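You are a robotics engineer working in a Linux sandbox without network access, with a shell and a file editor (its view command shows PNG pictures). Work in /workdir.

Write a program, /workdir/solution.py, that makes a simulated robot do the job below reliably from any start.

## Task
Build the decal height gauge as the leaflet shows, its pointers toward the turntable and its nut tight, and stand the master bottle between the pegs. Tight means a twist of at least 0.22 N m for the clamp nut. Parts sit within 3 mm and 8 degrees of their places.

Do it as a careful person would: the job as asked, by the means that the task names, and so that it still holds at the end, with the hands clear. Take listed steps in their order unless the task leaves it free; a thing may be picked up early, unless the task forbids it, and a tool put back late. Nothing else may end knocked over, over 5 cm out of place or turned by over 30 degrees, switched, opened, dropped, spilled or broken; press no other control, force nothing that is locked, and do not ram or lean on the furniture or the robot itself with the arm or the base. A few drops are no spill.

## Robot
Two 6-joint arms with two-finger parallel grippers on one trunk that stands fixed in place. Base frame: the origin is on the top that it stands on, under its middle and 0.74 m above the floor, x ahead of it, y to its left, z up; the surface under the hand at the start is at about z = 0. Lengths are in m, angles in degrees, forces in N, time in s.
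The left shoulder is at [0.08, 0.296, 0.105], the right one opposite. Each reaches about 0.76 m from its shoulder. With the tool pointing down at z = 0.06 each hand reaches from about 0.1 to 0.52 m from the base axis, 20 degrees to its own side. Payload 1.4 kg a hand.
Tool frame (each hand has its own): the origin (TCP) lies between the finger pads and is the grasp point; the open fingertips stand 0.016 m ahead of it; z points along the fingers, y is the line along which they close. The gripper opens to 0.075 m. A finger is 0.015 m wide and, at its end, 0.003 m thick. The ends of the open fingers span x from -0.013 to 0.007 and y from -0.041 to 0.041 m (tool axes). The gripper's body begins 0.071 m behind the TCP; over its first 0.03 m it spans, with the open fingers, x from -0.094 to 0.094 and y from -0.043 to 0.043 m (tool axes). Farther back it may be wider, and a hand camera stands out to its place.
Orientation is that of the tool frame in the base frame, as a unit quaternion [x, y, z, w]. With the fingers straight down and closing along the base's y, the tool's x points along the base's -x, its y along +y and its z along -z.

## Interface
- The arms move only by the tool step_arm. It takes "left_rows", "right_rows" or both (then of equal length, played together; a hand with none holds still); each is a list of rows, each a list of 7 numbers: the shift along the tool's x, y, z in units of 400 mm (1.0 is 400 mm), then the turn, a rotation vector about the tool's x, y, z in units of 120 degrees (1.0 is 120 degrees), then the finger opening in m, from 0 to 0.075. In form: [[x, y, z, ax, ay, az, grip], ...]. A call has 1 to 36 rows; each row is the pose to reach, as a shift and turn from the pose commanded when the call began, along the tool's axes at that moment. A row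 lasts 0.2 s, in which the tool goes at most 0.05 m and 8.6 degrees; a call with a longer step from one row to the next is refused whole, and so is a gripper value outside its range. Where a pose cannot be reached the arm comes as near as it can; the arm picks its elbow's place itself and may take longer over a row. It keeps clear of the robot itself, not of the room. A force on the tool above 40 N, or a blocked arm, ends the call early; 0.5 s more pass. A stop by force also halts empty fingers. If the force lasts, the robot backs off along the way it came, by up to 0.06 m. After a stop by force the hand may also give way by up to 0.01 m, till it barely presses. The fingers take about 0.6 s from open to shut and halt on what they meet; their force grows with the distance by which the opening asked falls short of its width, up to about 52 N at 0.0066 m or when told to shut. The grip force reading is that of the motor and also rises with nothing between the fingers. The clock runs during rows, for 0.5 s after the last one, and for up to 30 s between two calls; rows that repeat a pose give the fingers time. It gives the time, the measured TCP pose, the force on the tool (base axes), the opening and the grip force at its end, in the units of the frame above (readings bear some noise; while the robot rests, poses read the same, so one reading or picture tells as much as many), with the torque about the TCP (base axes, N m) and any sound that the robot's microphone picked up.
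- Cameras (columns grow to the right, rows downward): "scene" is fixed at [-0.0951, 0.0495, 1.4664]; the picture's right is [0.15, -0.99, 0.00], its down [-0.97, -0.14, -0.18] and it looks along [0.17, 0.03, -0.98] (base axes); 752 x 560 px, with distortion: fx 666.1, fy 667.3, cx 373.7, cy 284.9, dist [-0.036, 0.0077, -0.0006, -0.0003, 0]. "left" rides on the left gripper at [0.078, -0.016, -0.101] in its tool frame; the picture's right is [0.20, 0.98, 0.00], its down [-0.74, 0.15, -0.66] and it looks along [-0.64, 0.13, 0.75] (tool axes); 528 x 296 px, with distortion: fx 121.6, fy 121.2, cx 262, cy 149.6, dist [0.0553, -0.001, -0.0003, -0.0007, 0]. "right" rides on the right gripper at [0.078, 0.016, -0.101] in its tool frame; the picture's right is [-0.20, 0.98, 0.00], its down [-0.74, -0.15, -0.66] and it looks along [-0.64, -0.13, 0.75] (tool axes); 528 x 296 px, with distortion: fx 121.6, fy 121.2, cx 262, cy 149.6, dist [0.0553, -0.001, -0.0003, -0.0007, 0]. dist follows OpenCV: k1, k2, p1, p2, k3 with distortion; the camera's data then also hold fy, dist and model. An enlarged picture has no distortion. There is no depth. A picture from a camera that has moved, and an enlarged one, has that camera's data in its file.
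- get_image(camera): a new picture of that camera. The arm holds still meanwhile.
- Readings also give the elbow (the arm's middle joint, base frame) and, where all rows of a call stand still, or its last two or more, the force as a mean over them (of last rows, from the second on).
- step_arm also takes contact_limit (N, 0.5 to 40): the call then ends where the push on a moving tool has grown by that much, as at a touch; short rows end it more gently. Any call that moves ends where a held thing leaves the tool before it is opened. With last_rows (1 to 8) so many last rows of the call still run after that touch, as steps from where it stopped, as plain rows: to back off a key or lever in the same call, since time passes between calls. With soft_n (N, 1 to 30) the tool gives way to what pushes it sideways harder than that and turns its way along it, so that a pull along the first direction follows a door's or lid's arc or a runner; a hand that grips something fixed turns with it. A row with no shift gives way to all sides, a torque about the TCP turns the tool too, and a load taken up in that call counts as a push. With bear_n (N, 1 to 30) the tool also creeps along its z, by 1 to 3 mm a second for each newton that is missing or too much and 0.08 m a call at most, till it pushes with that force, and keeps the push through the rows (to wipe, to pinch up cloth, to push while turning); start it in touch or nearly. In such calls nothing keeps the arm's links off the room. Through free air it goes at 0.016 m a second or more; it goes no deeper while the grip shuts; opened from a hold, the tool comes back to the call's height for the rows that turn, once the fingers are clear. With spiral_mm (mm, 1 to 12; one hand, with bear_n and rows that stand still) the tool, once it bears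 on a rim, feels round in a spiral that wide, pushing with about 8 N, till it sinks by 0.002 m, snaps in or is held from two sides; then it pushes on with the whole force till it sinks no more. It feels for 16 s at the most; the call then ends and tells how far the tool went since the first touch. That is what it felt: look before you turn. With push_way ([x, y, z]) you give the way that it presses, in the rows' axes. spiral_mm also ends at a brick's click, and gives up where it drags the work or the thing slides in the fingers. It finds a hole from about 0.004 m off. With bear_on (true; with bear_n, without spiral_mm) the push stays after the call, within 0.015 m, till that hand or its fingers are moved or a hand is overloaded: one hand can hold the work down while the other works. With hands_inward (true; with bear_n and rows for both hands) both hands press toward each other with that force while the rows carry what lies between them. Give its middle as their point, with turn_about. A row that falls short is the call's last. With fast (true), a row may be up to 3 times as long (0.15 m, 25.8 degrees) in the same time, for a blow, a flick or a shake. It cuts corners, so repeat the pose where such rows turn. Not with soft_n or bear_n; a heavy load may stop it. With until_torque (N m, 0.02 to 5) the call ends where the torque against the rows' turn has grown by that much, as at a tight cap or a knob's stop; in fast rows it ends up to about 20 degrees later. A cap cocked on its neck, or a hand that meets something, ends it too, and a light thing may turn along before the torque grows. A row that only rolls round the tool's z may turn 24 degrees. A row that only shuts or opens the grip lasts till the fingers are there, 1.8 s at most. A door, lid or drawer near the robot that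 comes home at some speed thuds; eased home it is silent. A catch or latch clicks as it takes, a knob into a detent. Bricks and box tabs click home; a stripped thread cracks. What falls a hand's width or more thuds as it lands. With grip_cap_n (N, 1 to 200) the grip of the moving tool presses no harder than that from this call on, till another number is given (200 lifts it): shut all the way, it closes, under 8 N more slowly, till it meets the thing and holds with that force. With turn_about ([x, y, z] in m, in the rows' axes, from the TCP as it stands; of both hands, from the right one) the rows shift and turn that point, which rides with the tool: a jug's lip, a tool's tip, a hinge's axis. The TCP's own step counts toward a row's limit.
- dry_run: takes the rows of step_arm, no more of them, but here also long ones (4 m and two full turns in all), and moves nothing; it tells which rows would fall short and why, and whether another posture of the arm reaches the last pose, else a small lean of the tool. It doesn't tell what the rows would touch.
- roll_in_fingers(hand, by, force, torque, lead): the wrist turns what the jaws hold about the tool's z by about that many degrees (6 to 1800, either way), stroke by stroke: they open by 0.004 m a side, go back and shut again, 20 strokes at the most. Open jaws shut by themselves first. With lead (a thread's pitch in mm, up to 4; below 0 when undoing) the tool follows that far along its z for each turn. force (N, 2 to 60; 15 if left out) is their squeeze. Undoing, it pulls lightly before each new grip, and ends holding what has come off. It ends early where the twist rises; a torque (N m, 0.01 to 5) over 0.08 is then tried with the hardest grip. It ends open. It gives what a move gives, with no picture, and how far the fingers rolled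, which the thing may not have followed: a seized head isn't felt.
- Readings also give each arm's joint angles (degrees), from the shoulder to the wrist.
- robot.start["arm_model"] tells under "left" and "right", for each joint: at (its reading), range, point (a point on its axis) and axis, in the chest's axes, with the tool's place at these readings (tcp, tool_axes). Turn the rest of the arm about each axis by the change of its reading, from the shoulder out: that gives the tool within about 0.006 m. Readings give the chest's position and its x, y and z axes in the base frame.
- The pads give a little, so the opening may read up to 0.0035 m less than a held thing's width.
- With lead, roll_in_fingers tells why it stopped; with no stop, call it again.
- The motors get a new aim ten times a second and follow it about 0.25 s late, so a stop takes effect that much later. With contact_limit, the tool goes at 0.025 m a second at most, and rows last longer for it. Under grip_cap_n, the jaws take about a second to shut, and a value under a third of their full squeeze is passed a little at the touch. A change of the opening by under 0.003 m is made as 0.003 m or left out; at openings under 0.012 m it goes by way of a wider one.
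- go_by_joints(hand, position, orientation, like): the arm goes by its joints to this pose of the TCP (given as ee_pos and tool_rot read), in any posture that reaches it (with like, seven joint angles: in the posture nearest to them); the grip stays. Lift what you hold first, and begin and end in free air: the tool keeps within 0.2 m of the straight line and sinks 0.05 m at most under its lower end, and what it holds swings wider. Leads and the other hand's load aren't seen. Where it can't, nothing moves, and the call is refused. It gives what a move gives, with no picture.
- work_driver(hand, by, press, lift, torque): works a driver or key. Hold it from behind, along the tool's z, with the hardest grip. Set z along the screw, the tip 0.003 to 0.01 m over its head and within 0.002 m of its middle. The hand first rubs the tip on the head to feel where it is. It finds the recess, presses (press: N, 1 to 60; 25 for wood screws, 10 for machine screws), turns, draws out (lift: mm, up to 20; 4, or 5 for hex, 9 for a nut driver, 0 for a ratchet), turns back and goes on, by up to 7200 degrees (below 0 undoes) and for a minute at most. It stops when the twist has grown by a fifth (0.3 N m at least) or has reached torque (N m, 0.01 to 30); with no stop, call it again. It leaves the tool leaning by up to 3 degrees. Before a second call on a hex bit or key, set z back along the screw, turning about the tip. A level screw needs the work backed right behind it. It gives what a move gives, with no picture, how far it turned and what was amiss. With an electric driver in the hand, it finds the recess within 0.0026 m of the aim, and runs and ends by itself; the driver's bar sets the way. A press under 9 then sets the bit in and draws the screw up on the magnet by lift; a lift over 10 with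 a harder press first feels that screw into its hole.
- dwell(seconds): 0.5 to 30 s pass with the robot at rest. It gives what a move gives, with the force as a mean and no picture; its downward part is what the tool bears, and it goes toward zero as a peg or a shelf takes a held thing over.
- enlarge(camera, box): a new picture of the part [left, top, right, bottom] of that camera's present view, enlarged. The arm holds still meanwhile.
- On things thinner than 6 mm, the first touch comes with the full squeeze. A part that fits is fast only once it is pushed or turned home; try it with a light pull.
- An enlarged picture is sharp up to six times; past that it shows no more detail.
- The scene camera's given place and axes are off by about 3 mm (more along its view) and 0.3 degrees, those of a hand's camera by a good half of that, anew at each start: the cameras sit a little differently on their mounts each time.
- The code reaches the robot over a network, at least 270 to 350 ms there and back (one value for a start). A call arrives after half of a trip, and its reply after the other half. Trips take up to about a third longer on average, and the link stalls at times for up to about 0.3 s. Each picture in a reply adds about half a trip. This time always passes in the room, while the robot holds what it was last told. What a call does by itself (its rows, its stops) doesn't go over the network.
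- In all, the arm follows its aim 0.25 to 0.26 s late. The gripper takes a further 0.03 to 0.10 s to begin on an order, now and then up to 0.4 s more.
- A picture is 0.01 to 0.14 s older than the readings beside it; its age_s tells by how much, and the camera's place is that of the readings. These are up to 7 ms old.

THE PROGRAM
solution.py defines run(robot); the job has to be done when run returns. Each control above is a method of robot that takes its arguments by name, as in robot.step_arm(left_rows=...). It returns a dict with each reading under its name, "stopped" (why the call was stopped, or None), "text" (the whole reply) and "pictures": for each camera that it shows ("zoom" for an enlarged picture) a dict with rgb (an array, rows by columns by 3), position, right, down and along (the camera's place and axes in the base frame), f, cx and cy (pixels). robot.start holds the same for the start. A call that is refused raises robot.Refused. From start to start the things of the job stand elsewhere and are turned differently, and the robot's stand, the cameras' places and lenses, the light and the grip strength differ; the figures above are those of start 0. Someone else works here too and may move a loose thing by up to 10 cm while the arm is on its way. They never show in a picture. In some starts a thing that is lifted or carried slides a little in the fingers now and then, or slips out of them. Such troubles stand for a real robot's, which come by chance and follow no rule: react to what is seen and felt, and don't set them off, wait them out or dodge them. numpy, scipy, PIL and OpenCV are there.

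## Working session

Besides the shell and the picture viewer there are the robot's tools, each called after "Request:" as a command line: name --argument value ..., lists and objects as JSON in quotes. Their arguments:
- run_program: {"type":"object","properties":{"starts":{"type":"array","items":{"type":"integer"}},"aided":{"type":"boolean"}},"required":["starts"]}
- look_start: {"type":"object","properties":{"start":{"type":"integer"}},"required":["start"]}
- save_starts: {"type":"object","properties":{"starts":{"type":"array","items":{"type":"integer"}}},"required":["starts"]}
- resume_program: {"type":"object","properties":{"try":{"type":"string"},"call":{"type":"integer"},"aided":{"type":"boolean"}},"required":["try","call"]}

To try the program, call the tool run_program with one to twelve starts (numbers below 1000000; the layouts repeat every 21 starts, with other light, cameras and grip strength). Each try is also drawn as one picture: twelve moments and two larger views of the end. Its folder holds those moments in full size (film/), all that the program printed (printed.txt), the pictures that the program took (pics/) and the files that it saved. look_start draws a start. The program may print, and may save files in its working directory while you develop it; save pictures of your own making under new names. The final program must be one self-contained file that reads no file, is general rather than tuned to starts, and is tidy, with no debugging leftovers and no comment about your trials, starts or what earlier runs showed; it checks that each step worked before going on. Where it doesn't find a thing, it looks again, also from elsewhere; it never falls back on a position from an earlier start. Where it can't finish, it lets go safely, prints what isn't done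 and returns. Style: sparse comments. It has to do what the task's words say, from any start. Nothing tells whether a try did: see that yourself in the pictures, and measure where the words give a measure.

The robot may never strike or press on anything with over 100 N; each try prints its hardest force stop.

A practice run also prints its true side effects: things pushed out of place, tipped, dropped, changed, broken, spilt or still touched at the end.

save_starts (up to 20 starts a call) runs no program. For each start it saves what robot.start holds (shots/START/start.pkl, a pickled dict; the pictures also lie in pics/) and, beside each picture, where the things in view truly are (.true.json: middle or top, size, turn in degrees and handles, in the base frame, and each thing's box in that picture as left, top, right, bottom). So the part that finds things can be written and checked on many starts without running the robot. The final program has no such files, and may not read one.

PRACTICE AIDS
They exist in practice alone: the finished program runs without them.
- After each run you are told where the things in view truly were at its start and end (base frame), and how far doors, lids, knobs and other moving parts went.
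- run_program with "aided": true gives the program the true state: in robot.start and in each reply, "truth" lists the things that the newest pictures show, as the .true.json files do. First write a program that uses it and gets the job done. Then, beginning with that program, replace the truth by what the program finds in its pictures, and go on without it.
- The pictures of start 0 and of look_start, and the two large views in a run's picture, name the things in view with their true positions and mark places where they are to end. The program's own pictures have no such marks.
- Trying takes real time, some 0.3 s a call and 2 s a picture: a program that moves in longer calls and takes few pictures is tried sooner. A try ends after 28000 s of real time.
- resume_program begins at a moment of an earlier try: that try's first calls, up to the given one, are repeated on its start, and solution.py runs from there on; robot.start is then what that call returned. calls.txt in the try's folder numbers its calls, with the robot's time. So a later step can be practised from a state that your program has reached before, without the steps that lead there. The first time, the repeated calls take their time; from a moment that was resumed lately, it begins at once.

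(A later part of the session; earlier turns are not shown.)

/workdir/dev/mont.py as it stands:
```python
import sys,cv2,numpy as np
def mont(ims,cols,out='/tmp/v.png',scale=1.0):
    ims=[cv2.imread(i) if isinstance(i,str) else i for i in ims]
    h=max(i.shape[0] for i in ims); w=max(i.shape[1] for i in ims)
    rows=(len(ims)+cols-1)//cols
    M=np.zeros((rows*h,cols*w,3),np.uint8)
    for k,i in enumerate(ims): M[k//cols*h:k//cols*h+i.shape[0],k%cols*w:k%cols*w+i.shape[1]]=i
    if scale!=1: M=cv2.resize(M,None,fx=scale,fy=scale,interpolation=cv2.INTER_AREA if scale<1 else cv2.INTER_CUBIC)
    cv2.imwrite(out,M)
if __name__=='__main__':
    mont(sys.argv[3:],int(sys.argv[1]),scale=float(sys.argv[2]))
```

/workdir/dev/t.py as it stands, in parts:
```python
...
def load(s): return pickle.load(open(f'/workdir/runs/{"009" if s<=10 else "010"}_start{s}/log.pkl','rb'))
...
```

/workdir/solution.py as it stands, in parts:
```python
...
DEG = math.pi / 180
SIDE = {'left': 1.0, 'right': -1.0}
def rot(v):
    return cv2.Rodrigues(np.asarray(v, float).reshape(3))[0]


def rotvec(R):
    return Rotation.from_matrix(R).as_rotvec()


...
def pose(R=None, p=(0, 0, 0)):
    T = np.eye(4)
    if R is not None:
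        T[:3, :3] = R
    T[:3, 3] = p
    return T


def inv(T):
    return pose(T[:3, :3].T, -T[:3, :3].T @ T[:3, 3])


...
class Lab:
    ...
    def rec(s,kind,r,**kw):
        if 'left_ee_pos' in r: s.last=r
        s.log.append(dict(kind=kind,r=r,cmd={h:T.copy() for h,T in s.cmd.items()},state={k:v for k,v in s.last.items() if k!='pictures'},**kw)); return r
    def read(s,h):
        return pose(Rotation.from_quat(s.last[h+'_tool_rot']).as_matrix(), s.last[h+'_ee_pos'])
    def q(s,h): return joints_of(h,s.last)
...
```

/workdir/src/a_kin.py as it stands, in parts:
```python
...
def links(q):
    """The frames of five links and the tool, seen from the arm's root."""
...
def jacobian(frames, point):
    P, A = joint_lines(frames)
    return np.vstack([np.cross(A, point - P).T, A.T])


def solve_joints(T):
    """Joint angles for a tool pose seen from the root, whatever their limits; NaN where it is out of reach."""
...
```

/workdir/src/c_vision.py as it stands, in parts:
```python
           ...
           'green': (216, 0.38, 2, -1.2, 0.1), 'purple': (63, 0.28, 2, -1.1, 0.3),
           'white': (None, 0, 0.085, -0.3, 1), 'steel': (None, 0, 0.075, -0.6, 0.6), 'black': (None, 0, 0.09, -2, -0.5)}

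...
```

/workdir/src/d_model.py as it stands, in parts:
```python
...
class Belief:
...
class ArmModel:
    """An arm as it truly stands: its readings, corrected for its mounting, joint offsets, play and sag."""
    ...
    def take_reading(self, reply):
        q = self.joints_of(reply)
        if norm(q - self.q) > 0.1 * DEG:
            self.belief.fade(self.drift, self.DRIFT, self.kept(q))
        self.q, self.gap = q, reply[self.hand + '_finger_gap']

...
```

```bash
cd /workdir; sed -i "s/'white': (None, 0, 0.085, -0.3, 1)/'white': (None, 0, 0.085, -0.45, 1)/" src/c_vision.py
cat > build.py <<'E'
import glob,sys
parts=[]
for f in sorted(glob.glob('/workdir/src/[a-z]_*.py'))+sys.argv[1:]:
    s=open(f).read()
    if '# ---\n' in s: s=s.split('# ---\n',1)[1]
    parts.append(s.strip('\n'))
open('/workdir/solution.py','w').write('\n\n\n'.join(parts)+'\n')
E
cat > dev/e7.py <<'E'
import os,pickle
def run(robot):
    s=int(os.getcwd().split('start')[-1]); mode=s%7
    B=Belief(); arms=[ArmModel(B,h,robot.start) for h in SIDE]; rng=np.random.default_rng(s)
    DB=np.array([0.3,0.65,0.9,0.8,0.75,0.9])*DEG
    for a in arms:
        a.home=links(a.q)[5]; a.aim=a.q.copy(); a.target=a.q.copy()
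    log=[]
    for k in range(36):
        rows={}; rec={}
        for a in arms:
            size=[0.002,0.006,0.015][k%3]
            if k%3==2 or k==0: a.p=rng.uniform(-1,1,3)*size+[-0.01,0,0.02]; a.w=rng.normal(0,1.5,3)*DEG
            else: a.p=a.p+rng.uniform(-1,1,3)*size
            t=solve_joints(pose(rot(a.w)@a.home[:3,:3],a.home[:3,3]+a.p)); d=t-a.q; sg=np.sign(d)
            if mode==0: Q=[a.aim+(t+sg*DB-a.aim)*u for u in (.33,.67,1,1,1)]
            else:
                hi,lo,n,per={1:(2,.8,10,1),2:(1.5,.7,16,2),3:(3,1,14,1),4:(1.5,.7,10,1),5:(2,.6,20,2),6:(2.4,1.2,8,1)}[mode]
                Q=[a.aim+(t-a.aim)*min(1,(i+1)/3)+DB*np.array([1,1,-1,1,1,1])*(-1)**(i//per)*(hi+(lo-hi)*i/(n-1)) for i in range(n)]+[t]
            C=inv(links(a.aim)[5]); D=C@links(np.array(Q))[:,5]
            rows[a.hand+'_rows']=[[*map(float,T[:3,3]/0.4),*map(float,rotvec(T[:3,:3])/(120*DEG)),0.075] for T in D]
            rec[a.hand]=dict(t=t,q0=a.q.copy(),aim=Q[-1]); a.aim=Q[-1]
        r=robot.step_arm(**rows)
        for a in arms: a.take_reading(r); rec[a.hand]['q']=a.q.copy(); rec[a.hand]['f']=r[a.hand+'_force']
        rec['time']=r['time_s']; rec['stopped']=r['stopped']; log.append(rec)
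    pickle.dump(log,open('log.pkl','wb'))
E
python build.py dev/e7.py; python -c "import solution"
```

```text
(no output)
```

Request:
run_program --starts '[0,1,2,3,4,5,6]'

```text
start 0: the program ran to its end; ended at 64 s after 36 calls; force stops 0; side effects: none; picture: runs/011_start0/film.png
truly, at the start (base frame, m): bronze bush middle [0.125, 0.001, 0.011], turned -69.0 degrees; thrust bearing middle [0.291, 0.355, 0.006], turned -179.0 degrees; turntable cross middle [0.193, 0.535, 0.007], turned -11.0 degrees; centring peg middle [0.38, 0.553, 0.017], turned -90.0 degrees; centring peg middle [0.38, 0.508, 0.017], turned -90.0 degrees; centring peg middle [0.38, 0.463, 0.017], turned -90.0 degrees; centring peg middle [0.385, 0.382, 0.014], turned 50.0 degrees; square column middle [0.446, 0.103, 0.103], turned -75.0 degrees; yellow spacer middle [0.14, 0.136, 0.008], turned -124.0 degrees; yellow pointer middle [0.29, -0.053, 0.006], turned -169.0 degrees; green spacer middle [0.415, 0.219, 0.014], turned -153.0 degrees; green pointer middle [0.397, -0.197, 0.006], turned -147.0 degrees; orange spacer middle [0.031, -0.16, 0.023], turned 29.0 degrees; orange pointer middle [0.284, 0.026, 0.006], turned -168.0 degrees; purple spacer middle [0.473, -0.038, 0.01], turned 8.0 degrees; purple pointer middle [0.404, -0.103, 0.006], turned -180.0 degrees
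truly, at the end (base frame, m): bronze bush middle [0.125, 0.001, 0.011], turned -69.0 degrees; thrust bearing middle [0.291, 0.355, 0.006], turned -179.0 degrees; turntable cross middle [0.193, 0.535, 0.007], turned -11.0 degrees; centring peg middle [0.38, 0.553, 0.017], turned -90.0 degrees; centring peg middle [0.38, 0.508, 0.017], turned -90.0 degrees; centring peg middle [0.38, 0.463, 0.017], turned -90.0 degrees; centring peg middle [0.385, 0.382, 0.014], turned 50.0 degrees; square column middle [0.446, 0.103, 0.103], turned -75.0 degrees; yellow spacer middle [0.14, 0.136, 0.008], turned -124.0 degrees; yellow pointer middle [0.29, -0.053, 0.006], turned -169.0 degrees; green spacer middle [0.415, 0.219, 0.014], turned -153.0 degrees; green pointer middle [0.397, -0.197, 0.006], turned -147.0 degrees; orange spacer middle [0.031, -0.16, 0.023], turned 29.0 degrees; orange pointer middle [0.284, 0.026, 0.006], turned -168.0 degrees; purple spacer middle [0.473, -0.038, 0.01], turned 8.0 degrees; purple pointer middle [0.404, -0.103, 0.006], turned -180.0 degrees

start 1: the program ran to its end; ended at 47 s after 36 calls; force stops 0; side effects: none; picture: runs/011_start1/film.png
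truly, at the start (base frame, m): bronze bush middle [0.297, 0.68, 0.011], turned 120.0 degrees; thrust bearing middle [0.314, 0.411, 0.006], turned -20.0 degrees; turntable cross middle [0.084, 0.478, 0.007], turned 120.0 degrees; centring peg middle [0.334, 0.645, 0.014], turned -82.0 degrees; centring peg middle [0.38, 0.558, 0.017], turned -90.0 degrees; centring peg middle [0.38, 0.513, 0.017], turned -90.0 degrees; centring peg middle [0.38, 0.468, 0.017], turned -90.0 degrees; square column middle [0.319, -0.187, 0.103], turned 83.0 degrees; yellow spacer middle [0.419, 0.18, 0.008], turned 5.0 degrees; yellow pointer middle [0.266, -0.016, 0.006], turned -173.0 degrees; green spacer middle [0.377, -0.196, 0.014], turned 34.0 degrees; green pointer middle [0.363, -0.121, 0.006], turned 179.0 degrees; orange spacer middle [0.158, 0.092, 0.023], turned 17.0 degrees; orange pointer middle [0.268, 0.046, 0.006], turned -161.0 degrees; purple spacer middle [0.468, -0.155, 0.01], turned -17.0 degrees; purple pointer middle [0.373, -0.061, 0.006], turned -166.0 degrees
truly, at the end (base frame, m): bronze bush middle [0.297, 0.68, 0.011], turned 120.0 degrees; thrust bearing middle [0.314, 0.411, 0.006], turned -20.0 degrees; turntable cross middle [0.084, 0.478, 0.007], turned 120.0 degrees; centring peg middle [0.334, 0.645, 0.014], turned -82.0 degrees; centring peg middle [0.38, 0.558, 0.017], turned -90.0 degrees; centring peg middle [0.38, 0.513, 0.017], turned -90.0 degrees; centring peg middle [0.38, 0.468, 0.017], turned -90.0 degrees; square column middle [0.319, -0.187, 0.103], turned 83.0 degrees; yellow spacer middle [0.419, 0.18, 0.008], turned 5.0 degrees; yellow pointer middle [0.266, -0.016, 0.006], turned -173.0 degrees; green spacer middle [0.377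, -0.196, 0.014], turned 34.0 degrees; green pointer middle [0.363, -0.121, 0.006], turned 179.0 degrees; orange spacer middle [0.158, 0.092, 0.023], turned 17.0 degrees; orange pointer middle [0.268, 0.046, 0.006], turned -161.0 degrees; purple spacer middle [0.468, -0.155, 0.01], turned -17.0 degrees; purple pointer middle [0.373, -0.061, 0.006], turned -166.0 degrees

start 2: the program ran to its end; ended at 153 s after 36 calls; force stops 0; side effects: none; picture: runs/011_start2/film.png
truly, at the start (base frame, m): bronze bush middle [0.516, 0.138, 0.011], turned 173.0 degrees; thrust bearing middle [0.482, 0.391, 0.006], turned -72.0 degrees; turntable cross middle [0.769, 0.151, 0.007], turned 67.0 degrees; centring peg middle [0.695, 0.369, 0.017], turned -135.0 degrees; centring peg middle [0.663, 0.338, 0.017], turned -135.0 degrees; centring peg middle [0.631, 0.306, 0.017], turned -135.0 degrees; centring peg middle [0.599, 0.274, 0.017], turned -135.0 degrees; square column middle [0.28, -0.181, 0.103], turned -100.0 degrees; yellow spacer middle [0.264, 0.087, 0.008], turned -137.0 degrees; yellow pointer middle [0.193, 0.011, 0.006], turned 123.0 degrees; green spacer middle [0.215, -0.194, 0.014], turned 134.0 degrees; green pointer middle [0.076, -0.13, 0.006], turned 139.0 degrees; orange spacer middle [0.075, 0.059, 0.023], turned 147.0 degrees; orange pointer middle [0.263, 0.018, 0.006], turned 133.0 degrees; purple spacer middle [0.462, 0.015, 0.01], turned 120.0 degrees; purple pointer middle [0.126, -0.044, 0.006], turned 169.0 degrees
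truly, at the end (base frame, m): bronze bush middle [0.516, 0.138, 0.011], turned 173.0 degrees; thrust bearing middle [0.482, 0.391, 0.006], turned -72.0 degrees; turntable cross middle [0.769, 0.151, 0.007], turned 67.0 degrees; centring peg middle [0.695, 0.369, 0.017], turned -135.0 degrees; centring peg middle [0.663, 0.338, 0.017], turned -135.0 degrees; centring peg middle [0.631, 0.306, 0.017], turned -135.0 degrees; centring peg middle [0.599, 0.274, 0.017], turned -135.0 degrees; square column middle [0.28, -0.181, 0.103], turned -100.0 degrees; yellow spacer middle [0.264, 0.087, 0.008], turned -137.0 degrees; yellow pointer middle [0.193, 0.011, 0.006], turned 123.0 degrees; green spacer middle [0.215, -0.194, 0.014], turned 134.0 degrees; green pointer middle [0.076, -0.13, 0.006], turned 139.0 degrees; orange spacer middle [0.075, 0.059, 0.023], turned 147.0 degrees; orange pointer middle [0.263, 0.018, 0.006], turned 133.0 degrees; purple spacer middle [0.462, 0.015, 0.01], turned 120.0 degrees; purple pointer middle [0.126, -0.044, 0.006], turned 169.0 degrees

start 3: the program crashed; ended at 8 s after 3 calls; force stops 0; side effects: none; picture: runs/011_start3/film.png
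truly, at the start (base frame, m): bronze bush middle [0.629, 0.442, 0.011], turned 64.0 degrees; thrust bearing middle [0.529, 0.291, 0.006], turned -61.0 degrees; turntable cross middle [0.632, 0.113, 0.007], turned 85.0 degrees; centring peg middle [0.695, 0.369, 0.017], turned -135.0 degrees; centring peg middle [0.663, 0.338, 0.017], turned -135.0 degrees; centring peg middle [0.631, 0.306, 0.017], turned -135.0 degrees; centring peg middle [0.599, 0.274, 0.017], turned -135.0 degrees; square column middle [0.467, 0.328, 0.103], turned 134.0 degrees; yellow spacer middle [0.265, 0.098, 0.008], turned 39.0 degrees; yellow pointer middle [0.224, -0.018, 0.006], turned -39.0 degrees; green spacer middle [0.535, 0.166, 0.014], turned -126.0 degrees; green pointer middle [0.072, -0.117, 0.006], turned 143.0 degrees; orange spacer middle [0.211, 0.209, 0.023], turned -72.0 degrees; orange pointer middle [0.272, 0.025, 0.006], turned 137.0 degrees; purple spacer middle [0.196, -0.156, 0.01], turned -20.0 degrees; purple pointer middle [0.162, -0.039, 0.006], turned 123.0 degrees
truly, at the end (base frame, m): bronze bush middle [0.629, 0.442, 0.011], turned 64.0 degrees; thrust bearing middle [0.529, 0.291, 0.006], turned -61.0 degrees; turntable cross middle [0.632, 0.113, 0.007], turned 85.0 degrees; centring peg middle [0.695, 0.369, 0.017], turned -135.0 degrees; centring peg middle [0.663, 0.338, 0.017], turned -135.0 degrees; centring peg middle [0.631, 0.306, 0.017], turned -135.0 degrees; centring peg middle [0.599, 0.274, 0.017], turned -135.0 degrees; square column middle [0.467, 0.328, 0.103], turned 134.0 degrees; yellow spacer middle [0.265, 0.098, 0.008], turned 39.0 degrees; yellow pointer middle [0.224, -0.018, 0.006], turned -39.0 degrees; green spacer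 middle [0.535, 0.166, 0.014], turned -126.0 degrees; green pointer middle [0.072, -0.117, 0.006], turned 143.0 degrees; orange spacer middle [0.211, 0.209, 0.023], turned -72.0 degrees; orange pointer middle [0.272, 0.025, 0.006], turned 137.0 degrees; purple spacer middle [0.196, -0.156, 0.01], turned -20.0 degrees; purple pointer middle [0.162, -0.039, 0.006], turned 123.0 degrees
Traceback (most recent call last):
  File "solution.py", line 994, in run
    r=robot.step_arm(**rows)
Refused: row 2 steps farther than a row can; nothing moved

start 4: the program ran to its end; ended at 99 s after 36 calls; force stops 0; side effects: none; picture: runs/011_start4/film.png
truly, at the start (base frame, m): bronze bush middle [0.624, 0.581, 0.011], turned -112.0 degrees; thrust bearing middle [0.295, 0.327, 0.006], turned 177.0 degrees; turntable cross middle [0.408, 0.433, 0.007], turned -102.0 degrees; centring peg middle [0.672, 0.519, 0.014], turned -95.0 degrees; centring peg middle [0.663, 0.338, 0.017], turned -135.0 degrees; centring peg middle [0.631, 0.306, 0.017], turned -135.0 degrees; centring peg middle [0.599, 0.274, 0.017], turned -135.0 degrees; square column middle [0.482, 0.058, 0.103], turned -125.0 degrees; yellow spacer middle [0.104, 0.12, 0.008], turned -88.0 degrees; yellow pointer middle [0.212, -0.014, 0.006], turned 136.0 degrees; green spacer middle [0.353, -0.128, 0.014], turned 37.0 degrees; green pointer middle [0.072, -0.109, 0.006], turned 134.0 degrees; orange spacer middle [0.325, 0.244, 0.023], turned 113.0 degrees; orange pointer middle [0.219, 0.132, 0.006], turned 115.0 degrees; purple spacer middle [0.446, 0.005, 0.01], turned 71.0 degrees; purple pointer middle [0.267, 0.0, 0.006], turned 133.0 degrees
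truly, at the end (base frame, m): bronze bush middle [0.624, 0.581, 0.011], turned -112.0 degrees; thrust bearing middle [0.295, 0.327, 0.006], turned 177.0 degrees; turntable cross middle [0.408, 0.433, 0.007], turned -102.0 degrees; centring peg middle [0.672, 0.519, 0.014], turned -95.0 degrees; centring peg middle [0.663, 0.338, 0.017], turned -135.0 degrees; centring peg middle [0.631, 0.306, 0.017], turned -135.0 degrees; centring peg middle [0.599, 0.274, 0.017], turned -135.0 degrees; square column middle [0.482, 0.058, 0.103], turned -125.0 degrees; yellow spacer middle [0.104, 0.12, 0.008], turned -88.0 degrees; yellow pointer middle [0.212, -0.014, 0.006], turned 136.0 degrees; green spacer middle [0.353, -0.128, 0.014], turned 37.0 degrees; green pointer middle [0.072, -0.109, 0.006], turned 134.0 degrees; orange spacer middle [0.325, 0.244, 0.023], turned 113.0 degrees; orange pointer middle [0.219, 0.132, 0.006], turned 115.0 degrees; purple spacer middle [0.446, 0.005, 0.01], turned 71.0 degrees; purple pointer middle [0.267, 0.0, 0.006], turned 133.0 degrees

start 5: the program ran to its end; ended at 100 s after 36 calls; force stops 0; side effects: gauge leaflet is still touched; picture: runs/011_start5/film.png
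truly, at the start (base frame, m): bronze bush middle [0.316, -0.159, 0.011], turned 151.0 degrees; thrust bearing middle [0.0, -0.138, 0.006], turned -12.0 degrees; turntable cross middle [0.126, -0.13, 0.007], turned -123.0 degrees; centring peg middle [-0.003, 0.08, 0.017], turned 0.0 degrees; centring peg middle [0.042, 0.08, 0.017], turned 0.0 degrees; centring peg middle [0.087, 0.08, 0.017], turned 0.0 degrees; centring peg middle [0.177, -0.007, 0.014], turned 147.0 degrees; square column middle [0.542, -0.159, 0.103], turned -89.0 degrees; yellow spacer middle [0.422, 0.125, 0.008], turned 145.0 degrees; yellow pointer middle [0.608, 0.036, 0.006], turned -91.0 degrees; green spacer middle [0.381, -0.211, 0.014], turned 9.0 degrees; green pointer middle [0.72, 0.128, 0.006], turned -95.0 degrees; orange spacer middle [0.65, 0.196, 0.023], turned 58.0 degrees; orange pointer middle [0.525, -0.078, 0.006], turned -82.0 degrees; purple spacer middle [0.592, -0.207, 0.01], turned 126.0 degrees; purple pointer middle [0.694, -0.079, 0.006], turned -69.0 degrees
truly, at the end (base frame, m): bronze bush middle [0.316, -0.159, 0.011], turned 151.0 degrees; thrust bearing middle [0.0, -0.138, 0.006], turned -12.0 degrees; turntable cross middle [0.126, -0.13, 0.007], turned -123.0 degrees; centring peg middle [-0.003, 0.08, 0.017], turned 0.0 degrees; centring peg middle [0.042, 0.08, 0.017], turned 0.0 degrees; centring peg middle [0.087, 0.08, 0.017], turned 0.0 degrees; centring peg middle [0.177, -0.007, 0.014], turned 147.0 degrees; square column middle [0.542, -0.159, 0.103], turned -89.0 degrees; yellow spacer middle [0.422, 0.125, 0.008], turned 145.0 degrees; yellow pointer middle [0.608, 0.036, 0.006], turned -91.0 degrees; green spacer middle [0.381, -0.211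, 0.014], turned 9.0 degrees; green pointer middle [0.72, 0.128, 0.006], turned -95.0 degrees; orange spacer middle [0.65, 0.196, 0.023], turned 58.0 degrees; orange pointer middle [0.525, -0.078, 0.006], turned -82.0 degrees; purple spacer middle [0.592, -0.207, 0.01], turned 126.0 degrees; purple pointer middle [0.694, -0.079, 0.006], turned -69.0 degrees

start 6: the program ran to its end; ended at 70 s after 36 calls; force stops 0; side effects: none; picture: runs/011_start6/film.png
truly, at the start (base frame, m): thrust bearing middle [0.762, 0.505, 0.006], turned -115.0 degrees; turntable cross middle [0.745, 0.197, 0.007], turned 76.0 degrees; centring peg middle [0.695, 0.369, 0.017], turned -135.0 degrees; centring peg middle [0.663, 0.338, 0.017], turned -135.0 degrees; centring peg middle [0.631, 0.306, 0.017], turned -135.0 degrees; centring peg middle [0.561, 0.263, 0.014], turned 71.0 degrees; square column middle [0.267, -0.161, 0.103], turned 140.0 degrees; yellow spacer middle [0.445, 0.01, 0.008], turned 118.0 degrees; yellow pointer middle [0.176, 0.013, 0.006], turned 136.0 degrees; green spacer middle [0.271, -0.028, 0.014], turned 43.0 degrees; green pointer middle [0.093, -0.102, 0.006], turned 108.0 degrees; orange spacer middle [0.02, -0.142, 0.023], turned -88.0 degrees; orange pointer middle [0.196, 0.113, 0.006], turned 112.0 degrees; purple spacer middle [0.063, 0.127, 0.01], turned 81.0 degrees; purple pointer middle [0.152, -0.047, 0.006], turned -63.0 degrees; thick washer middle [0.247, -0.24, 0.005], turned 52.0 degrees
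truly, at the end (base frame, m): bronze bush middle [0.291, 0.256, 0.011], turned -42.0 degrees; thrust bearing middle [0.762, 0.505, 0.006], turned -115.0 degrees; turntable cross middle [0.745, 0.197, 0.007], turned 76.0 degrees; centring peg middle [0.695, 0.369, 0.017], turned -135.0 degrees; centring peg middle [0.663, 0.338, 0.017], turned -135.0 degrees; centring peg middle [0.631, 0.306, 0.017], turned -135.0 degrees; centring peg middle [0.561, 0.263, 0.014], turned 71.0 degrees; square column middle [0.267, -0.161, 0.103], turned 140.0 degrees; yellow spacer middle [0.445, 0.01, 0.008], turned 118.0 degrees; yellow pointer middle [0.176, 0.013, 0.006], turned 136.0 degrees; green spacer middle [0.271, -0.028, 0.014], turned 43.0 degrees; green pointer middle [0.093, -0.102, 0.006], turned 108.0 degrees; orange spacer middle [0.02, -0.142, 0.023], turned -88.0 degrees; orange pointer middle [0.196, 0.113, 0.006], turned 112.0 degrees; purple spacer middle [0.063, 0.127, 0.01], turned 81.0 degrees; purple pointer middle [0.152, -0.047, 0.006], turned -63.0 degrees
```

```bash
cd /workdir/dev; cat > an7.py <<'E'
from t import *
for f in sorted(glob.glob(f'/workdir/runs/{sys.argv[1]}_start*/log.pkl')):
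    log=pickle.load(open(f,'rb'))
    for h in SIDE:
        E=np.array([r[h]['q']-r[h]['t'] for r in log])/DEG; D=np.array([r[h]['t']-r[h]['q0'] for r in log])/DEG
        A=np.array([r[h]['aim']-r[h]['q'] for r in log])/DEG
        q=log[0][h]['t']; fr=links(q); J=jacobian(fr,fr[5,:3,3]); X=(E-E.mean(0))*DEG@J[:3].T/MM
        print(f[14:24],h[0],'mean',E[1:].mean(0),'sd',E[1:].std(0),'dir',np.array([np.mean((E[1:,j]-E[1:,j].mean())*np.sign(D[1:,j])) for j in range(6)]),'xyz sd',X[1:].std(0),'F',np.std([r[h]['f'] for r in log],0).round(1))
E
python an7.py 011
```

```text
011_start0 l mean [-0.14 -2.42  5.05 -3.79  1.36  0.93] sd [0.24 1.5  2.85 2.33 0.77 0.63] dir [ 0.03 -0.58 -0.49 -0.54 -0.03  0.12] xyz sd [2.24 3.41 6.79] F [3.3 1.  1.7]
011_start0 r mean [ 0.48 -2.11  4.22 -2.69 -0.54  0.49] sd [0.21 1.08 1.75 1.09 0.46 0.39] dir [ 0.07 -0.23 -0.23 -0.11  0.02  0.25] xyz sd [2.78 1.36 2.69] F [3.7 0.6 1.9]
011_start1 l mean [ 4.07  4.37 -3.    3.53 13.28 13.5 ] sd [2.66 2.85 3.82 2.64 8.34 8.52] dir [-0.95 -1.04 -2.43 -0.78 -0.74 -1.48] xyz sd [ 6.65 44.54 14.23] F [2.2 0.6 1. ]
011_start1 r mean [ 4.59  5.68 -4.08  1.34 13.17 14.12] sd [2.85 5.77 6.23 3.08 9.36 9.29] dir [-0.84 -3.55 -4.93 -2.24 -0.75 -2.38] xyz sd [16.27 49.35 11.7 ] F [2.5 0.6 1.1]
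011_start2 l mean [-0.03  0.17  0.22 -0.29  0.    0.  ] sd [0.09 0.46 0.27 0.69 0.06 0.1 ] dir [-0.05 -0.4   0.   -0.2  -0.01 -0.01] xyz sd [2.35 0.49 2.59] F [1.9 0.6 1. ]
011_start2 r mean [-0.07  0.11  0.18 -0.04 -0.03 -0.04] sd [0.12 0.12 0.14 0.11 0.11 0.14] dir [-0.05 -0.01  0.    0.   -0.01 -0.01] xyz sd [0.41 0.52 0.47] F [0.8 0.7 0.8]
011_start4 l mean [-1.06 -1.38  5.36 -5.91  3.93 -0.01] sd [0.37 1.69 2.86 1.89 0.9  0.63] dir [-0.07 -1.35 -0.25 -0.13 -0.22 -0.5 ] xyz sd [3.61 2.72 4.42] F [2.5 0.7 1.3]
011_start4 r mean [ 0.14  3.99 -4.82  4.25  8.89  1.94] sd [0.81 1.02 1.45 1.43 1.87 1.69] dir [-0.6  -0.13 -0.33 -0.53  0.   -1.07] xyz sd [1.89 9.04 2.99] F [1.2 0.7 1.5]
011_start5 l mean [ 2.25  0.27  1.52 -1.25  5.13  7.12] sd [2.67 1.81 2.8  1.38 5.06 7.18] dir [-1.96 -1.28 -1.61 -1.09 -1.16 -4.74] xyz sd [ 9.43 34.36  3.39] F [2.1 1.6 1.5]
011_start5 r mean [ 2.54  3.48 -2.58  1.81  9.55  9.1 ] sd [1.82 2.43 3.18 2.47 7.14 5.93] dir [-0.27 -0.27 -2.11 -1.61 -0.   -0.  ] xyz sd [ 8.55 34.92  8.22] F [2.7 0.6 1.2]
011_start6 l mean [ 3.75  1.26 -0.32 -0.87  5.57  7.61] sd [2.77 1.32 2.64 1.   5.17 5.36] dir [-1.59 -0.76 -1.4  -0.46 -1.68 -3.04] xyz sd [ 8.39 33.78  7.77] F [1.9 0.7 1.3]
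011_start6 r mean [  1.04  11.58 -16.84  13.06  18.18  11.45] sd [ 1.72 10.17 15.08 11.57 14.75  8.34] dir [-0.97 -5.22 -8.77 -6.66 -6.08 -3.3 ] xyz sd [13.71 50.3  32.76] F [1.5 0.6 1.6]
```

```bash
cd /workdir/dev; python - <<'E'
from t import *
for s in (0,1,2,4,5,6):
    log=pickle.load(open(f'/workdir/runs/011_start{s}/log.pkl','rb'))
    print(s,np.diff([r['time'] for r in log]).round(1)[:20],set(r['stopped'] for r in log))
log=pickle.load(open(f'/workdir/runs/011_start0/log.pkl','rb'))
for r in log[:12]: print((r['right']['aim']-r['right']['q'])/DEG,(r['right']['t']-r['right']['q0'])/DEG)
E
head -8 ../runs/011_start1/calls.txt | cut -c1-300;  ls ../runs/011_start1
```

```text
0 [1.8 1.5 1.8 1.9 1.4 2.  1.8 1.9 1.8 1.2 1.9 1.8 1.9 1.4 1.8 1.9 1.8 1.9 1.8 1.9] {None}
1 [3.1 1.5 1.1 1.1 1.1 1.2 1.1 1.1 1.1 1.1 1.1 1.1 1.  1.2 1.1 1.2 1.  1.1 1.1 1.1] {None}
2 [4.3 4.2 4.2 4.3 4.2 4.3 4.2 4.3 4.4 4.3 4.2 4.3 4.3 4.3 4.2 4.3 4.2 4.3 4.2 4.3] {None}
4 [1.1 1.  1.3 1.1 3.  3.1 3.2 3.1 3.  3.  3.1 3.1 3.1 3.  3.1 3.1 1.5 3.1 1.  3.1] {None}
5 [1.2 5.1 5.  5.1 5.  5.1 5.1 5.  5.1 5.  5.1 5.  5.1 1.3 5.  1.3 1.3 1.  5.1 1. ] {None}
6 [2.6 2.7 2.6 2.7 2.6 2.6 2.7 2.6 2.7 1.  1.1 1.  1.2 1.1 1.  1.1 1.  1.  1.2 1.2] {None}
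[ 0.08 -0.86 -1.02  0.64 -0.72  0.76] [ 1.   -2.79 -0.77  2.66 -1.9   0.97]
[ 0.14 -1.32  0.64 -0.67  0.51  0.4 ] [ 0.47 -1.13  1.06 -0.4   0.03  0.55]
[-0.57  2.06 -3.38  2.41  0.67 -1.27] [-1.73  1.92 -7.18  4.68  0.27 -2.34]
[-0.44  2.1  -3.18  2.09 -0.71 -0.72] [-0.26  1.6  -2.59  1.52 -0.08 -0.35]
[-0.47  1.57 -1.95  1.43  0.57 -0.09] [-0.    0.89 -0.97  0.54  0.04  0.32]
[-0.15 -0.13 -1.13  0.43 -0.62  0.24] [ 2.11 -2.26  4.36 -0.88 -0.57  0.65]
[-0.6   1.31 -2.69  1.92  0.56 -0.84] [-0.63  0.73 -1.91  0.89  0.13 -0.84]
[-0.55  1.61 -3.28  2.3  -0.4  -0.91] [-0.68  0.95 -2.66  1.7  -0.2  -0.32]
[-0.53  1.87 -2.96  2.18  0.64  0.09] [-0.83  5.48 -6.21  3.41  3.2   2.3 ]
[-0.45  1.93 -3.24  2.38 -0.65 -0.92] [-0.21  1.26 -2.38  1.66 -0.11 -0.79]
[-1.04  3.25 -5.58  3.64  0.73 -1.42] [-0.86  2.75 -5.16  2.94  0.05 -0.72]
[-0.43  1.32 -3.9   2.24  0.34 -0.25] [ 0.97 -5.39  3.96 -2.48 -1.96  1.36]
1 2.9 s step_arm
2 6.0 s step_arm
3 7.5 s step_arm
4 8.6 s step_arm
5 9.7 s step_arm
6 10.8 s step_arm
7 12.0 s step_arm
8 13.1 s step_arm
calls.txt
film
film.png
log.pkl
pics
printed.txt
solution.py
```

```bash
cd /workdir; python - <<'E'
s=open('dev/e7.py').read()
s=s.replace("mode=s%7","mode=s//21")
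s=s.replace("a.home=links(a.q)[5];","a.home=links(a.q)[5]; a.home[:3,:3]=rot(-links(a.q)[0,:3,1]*0.22)@a.home[:3,:3];")
s=s.replace("{1:(2,.8,10,1),2:(1.5,.7,16,2),3:(3,1,14,1),4:(1.5,.7,10,1),5:(2,.6,20,2),6:(2.4,1.2,8,1)}","{1:(2,.8,10,1),2:(1.5,.8,10,2),3:(1.5,1,6,1),4:(1.5,.7,10,1),5:(1.3,.7,16,1)}")
s=s.replace("min(1,(i+1)/3)","min(1,(i+1)/(6 if k==0 else 2))").replace("rec['stopped']=r['stopped'];","rec['stopped']=r['stopped']; rec['text']=r['text'];")
s=s.replace("    pickle.dump","""        if k==35:
            r=robot.step_arm(left_rows=[[0,0,-0.1*i,0,0,0,0.075] for i in range(1,7)]); print(r['text']); print(r['stopped'])
    pickle.dump""")
open('dev/e7.py','w').write(s)
E
python build.py dev/e7.py
```

```text
(no output)
```

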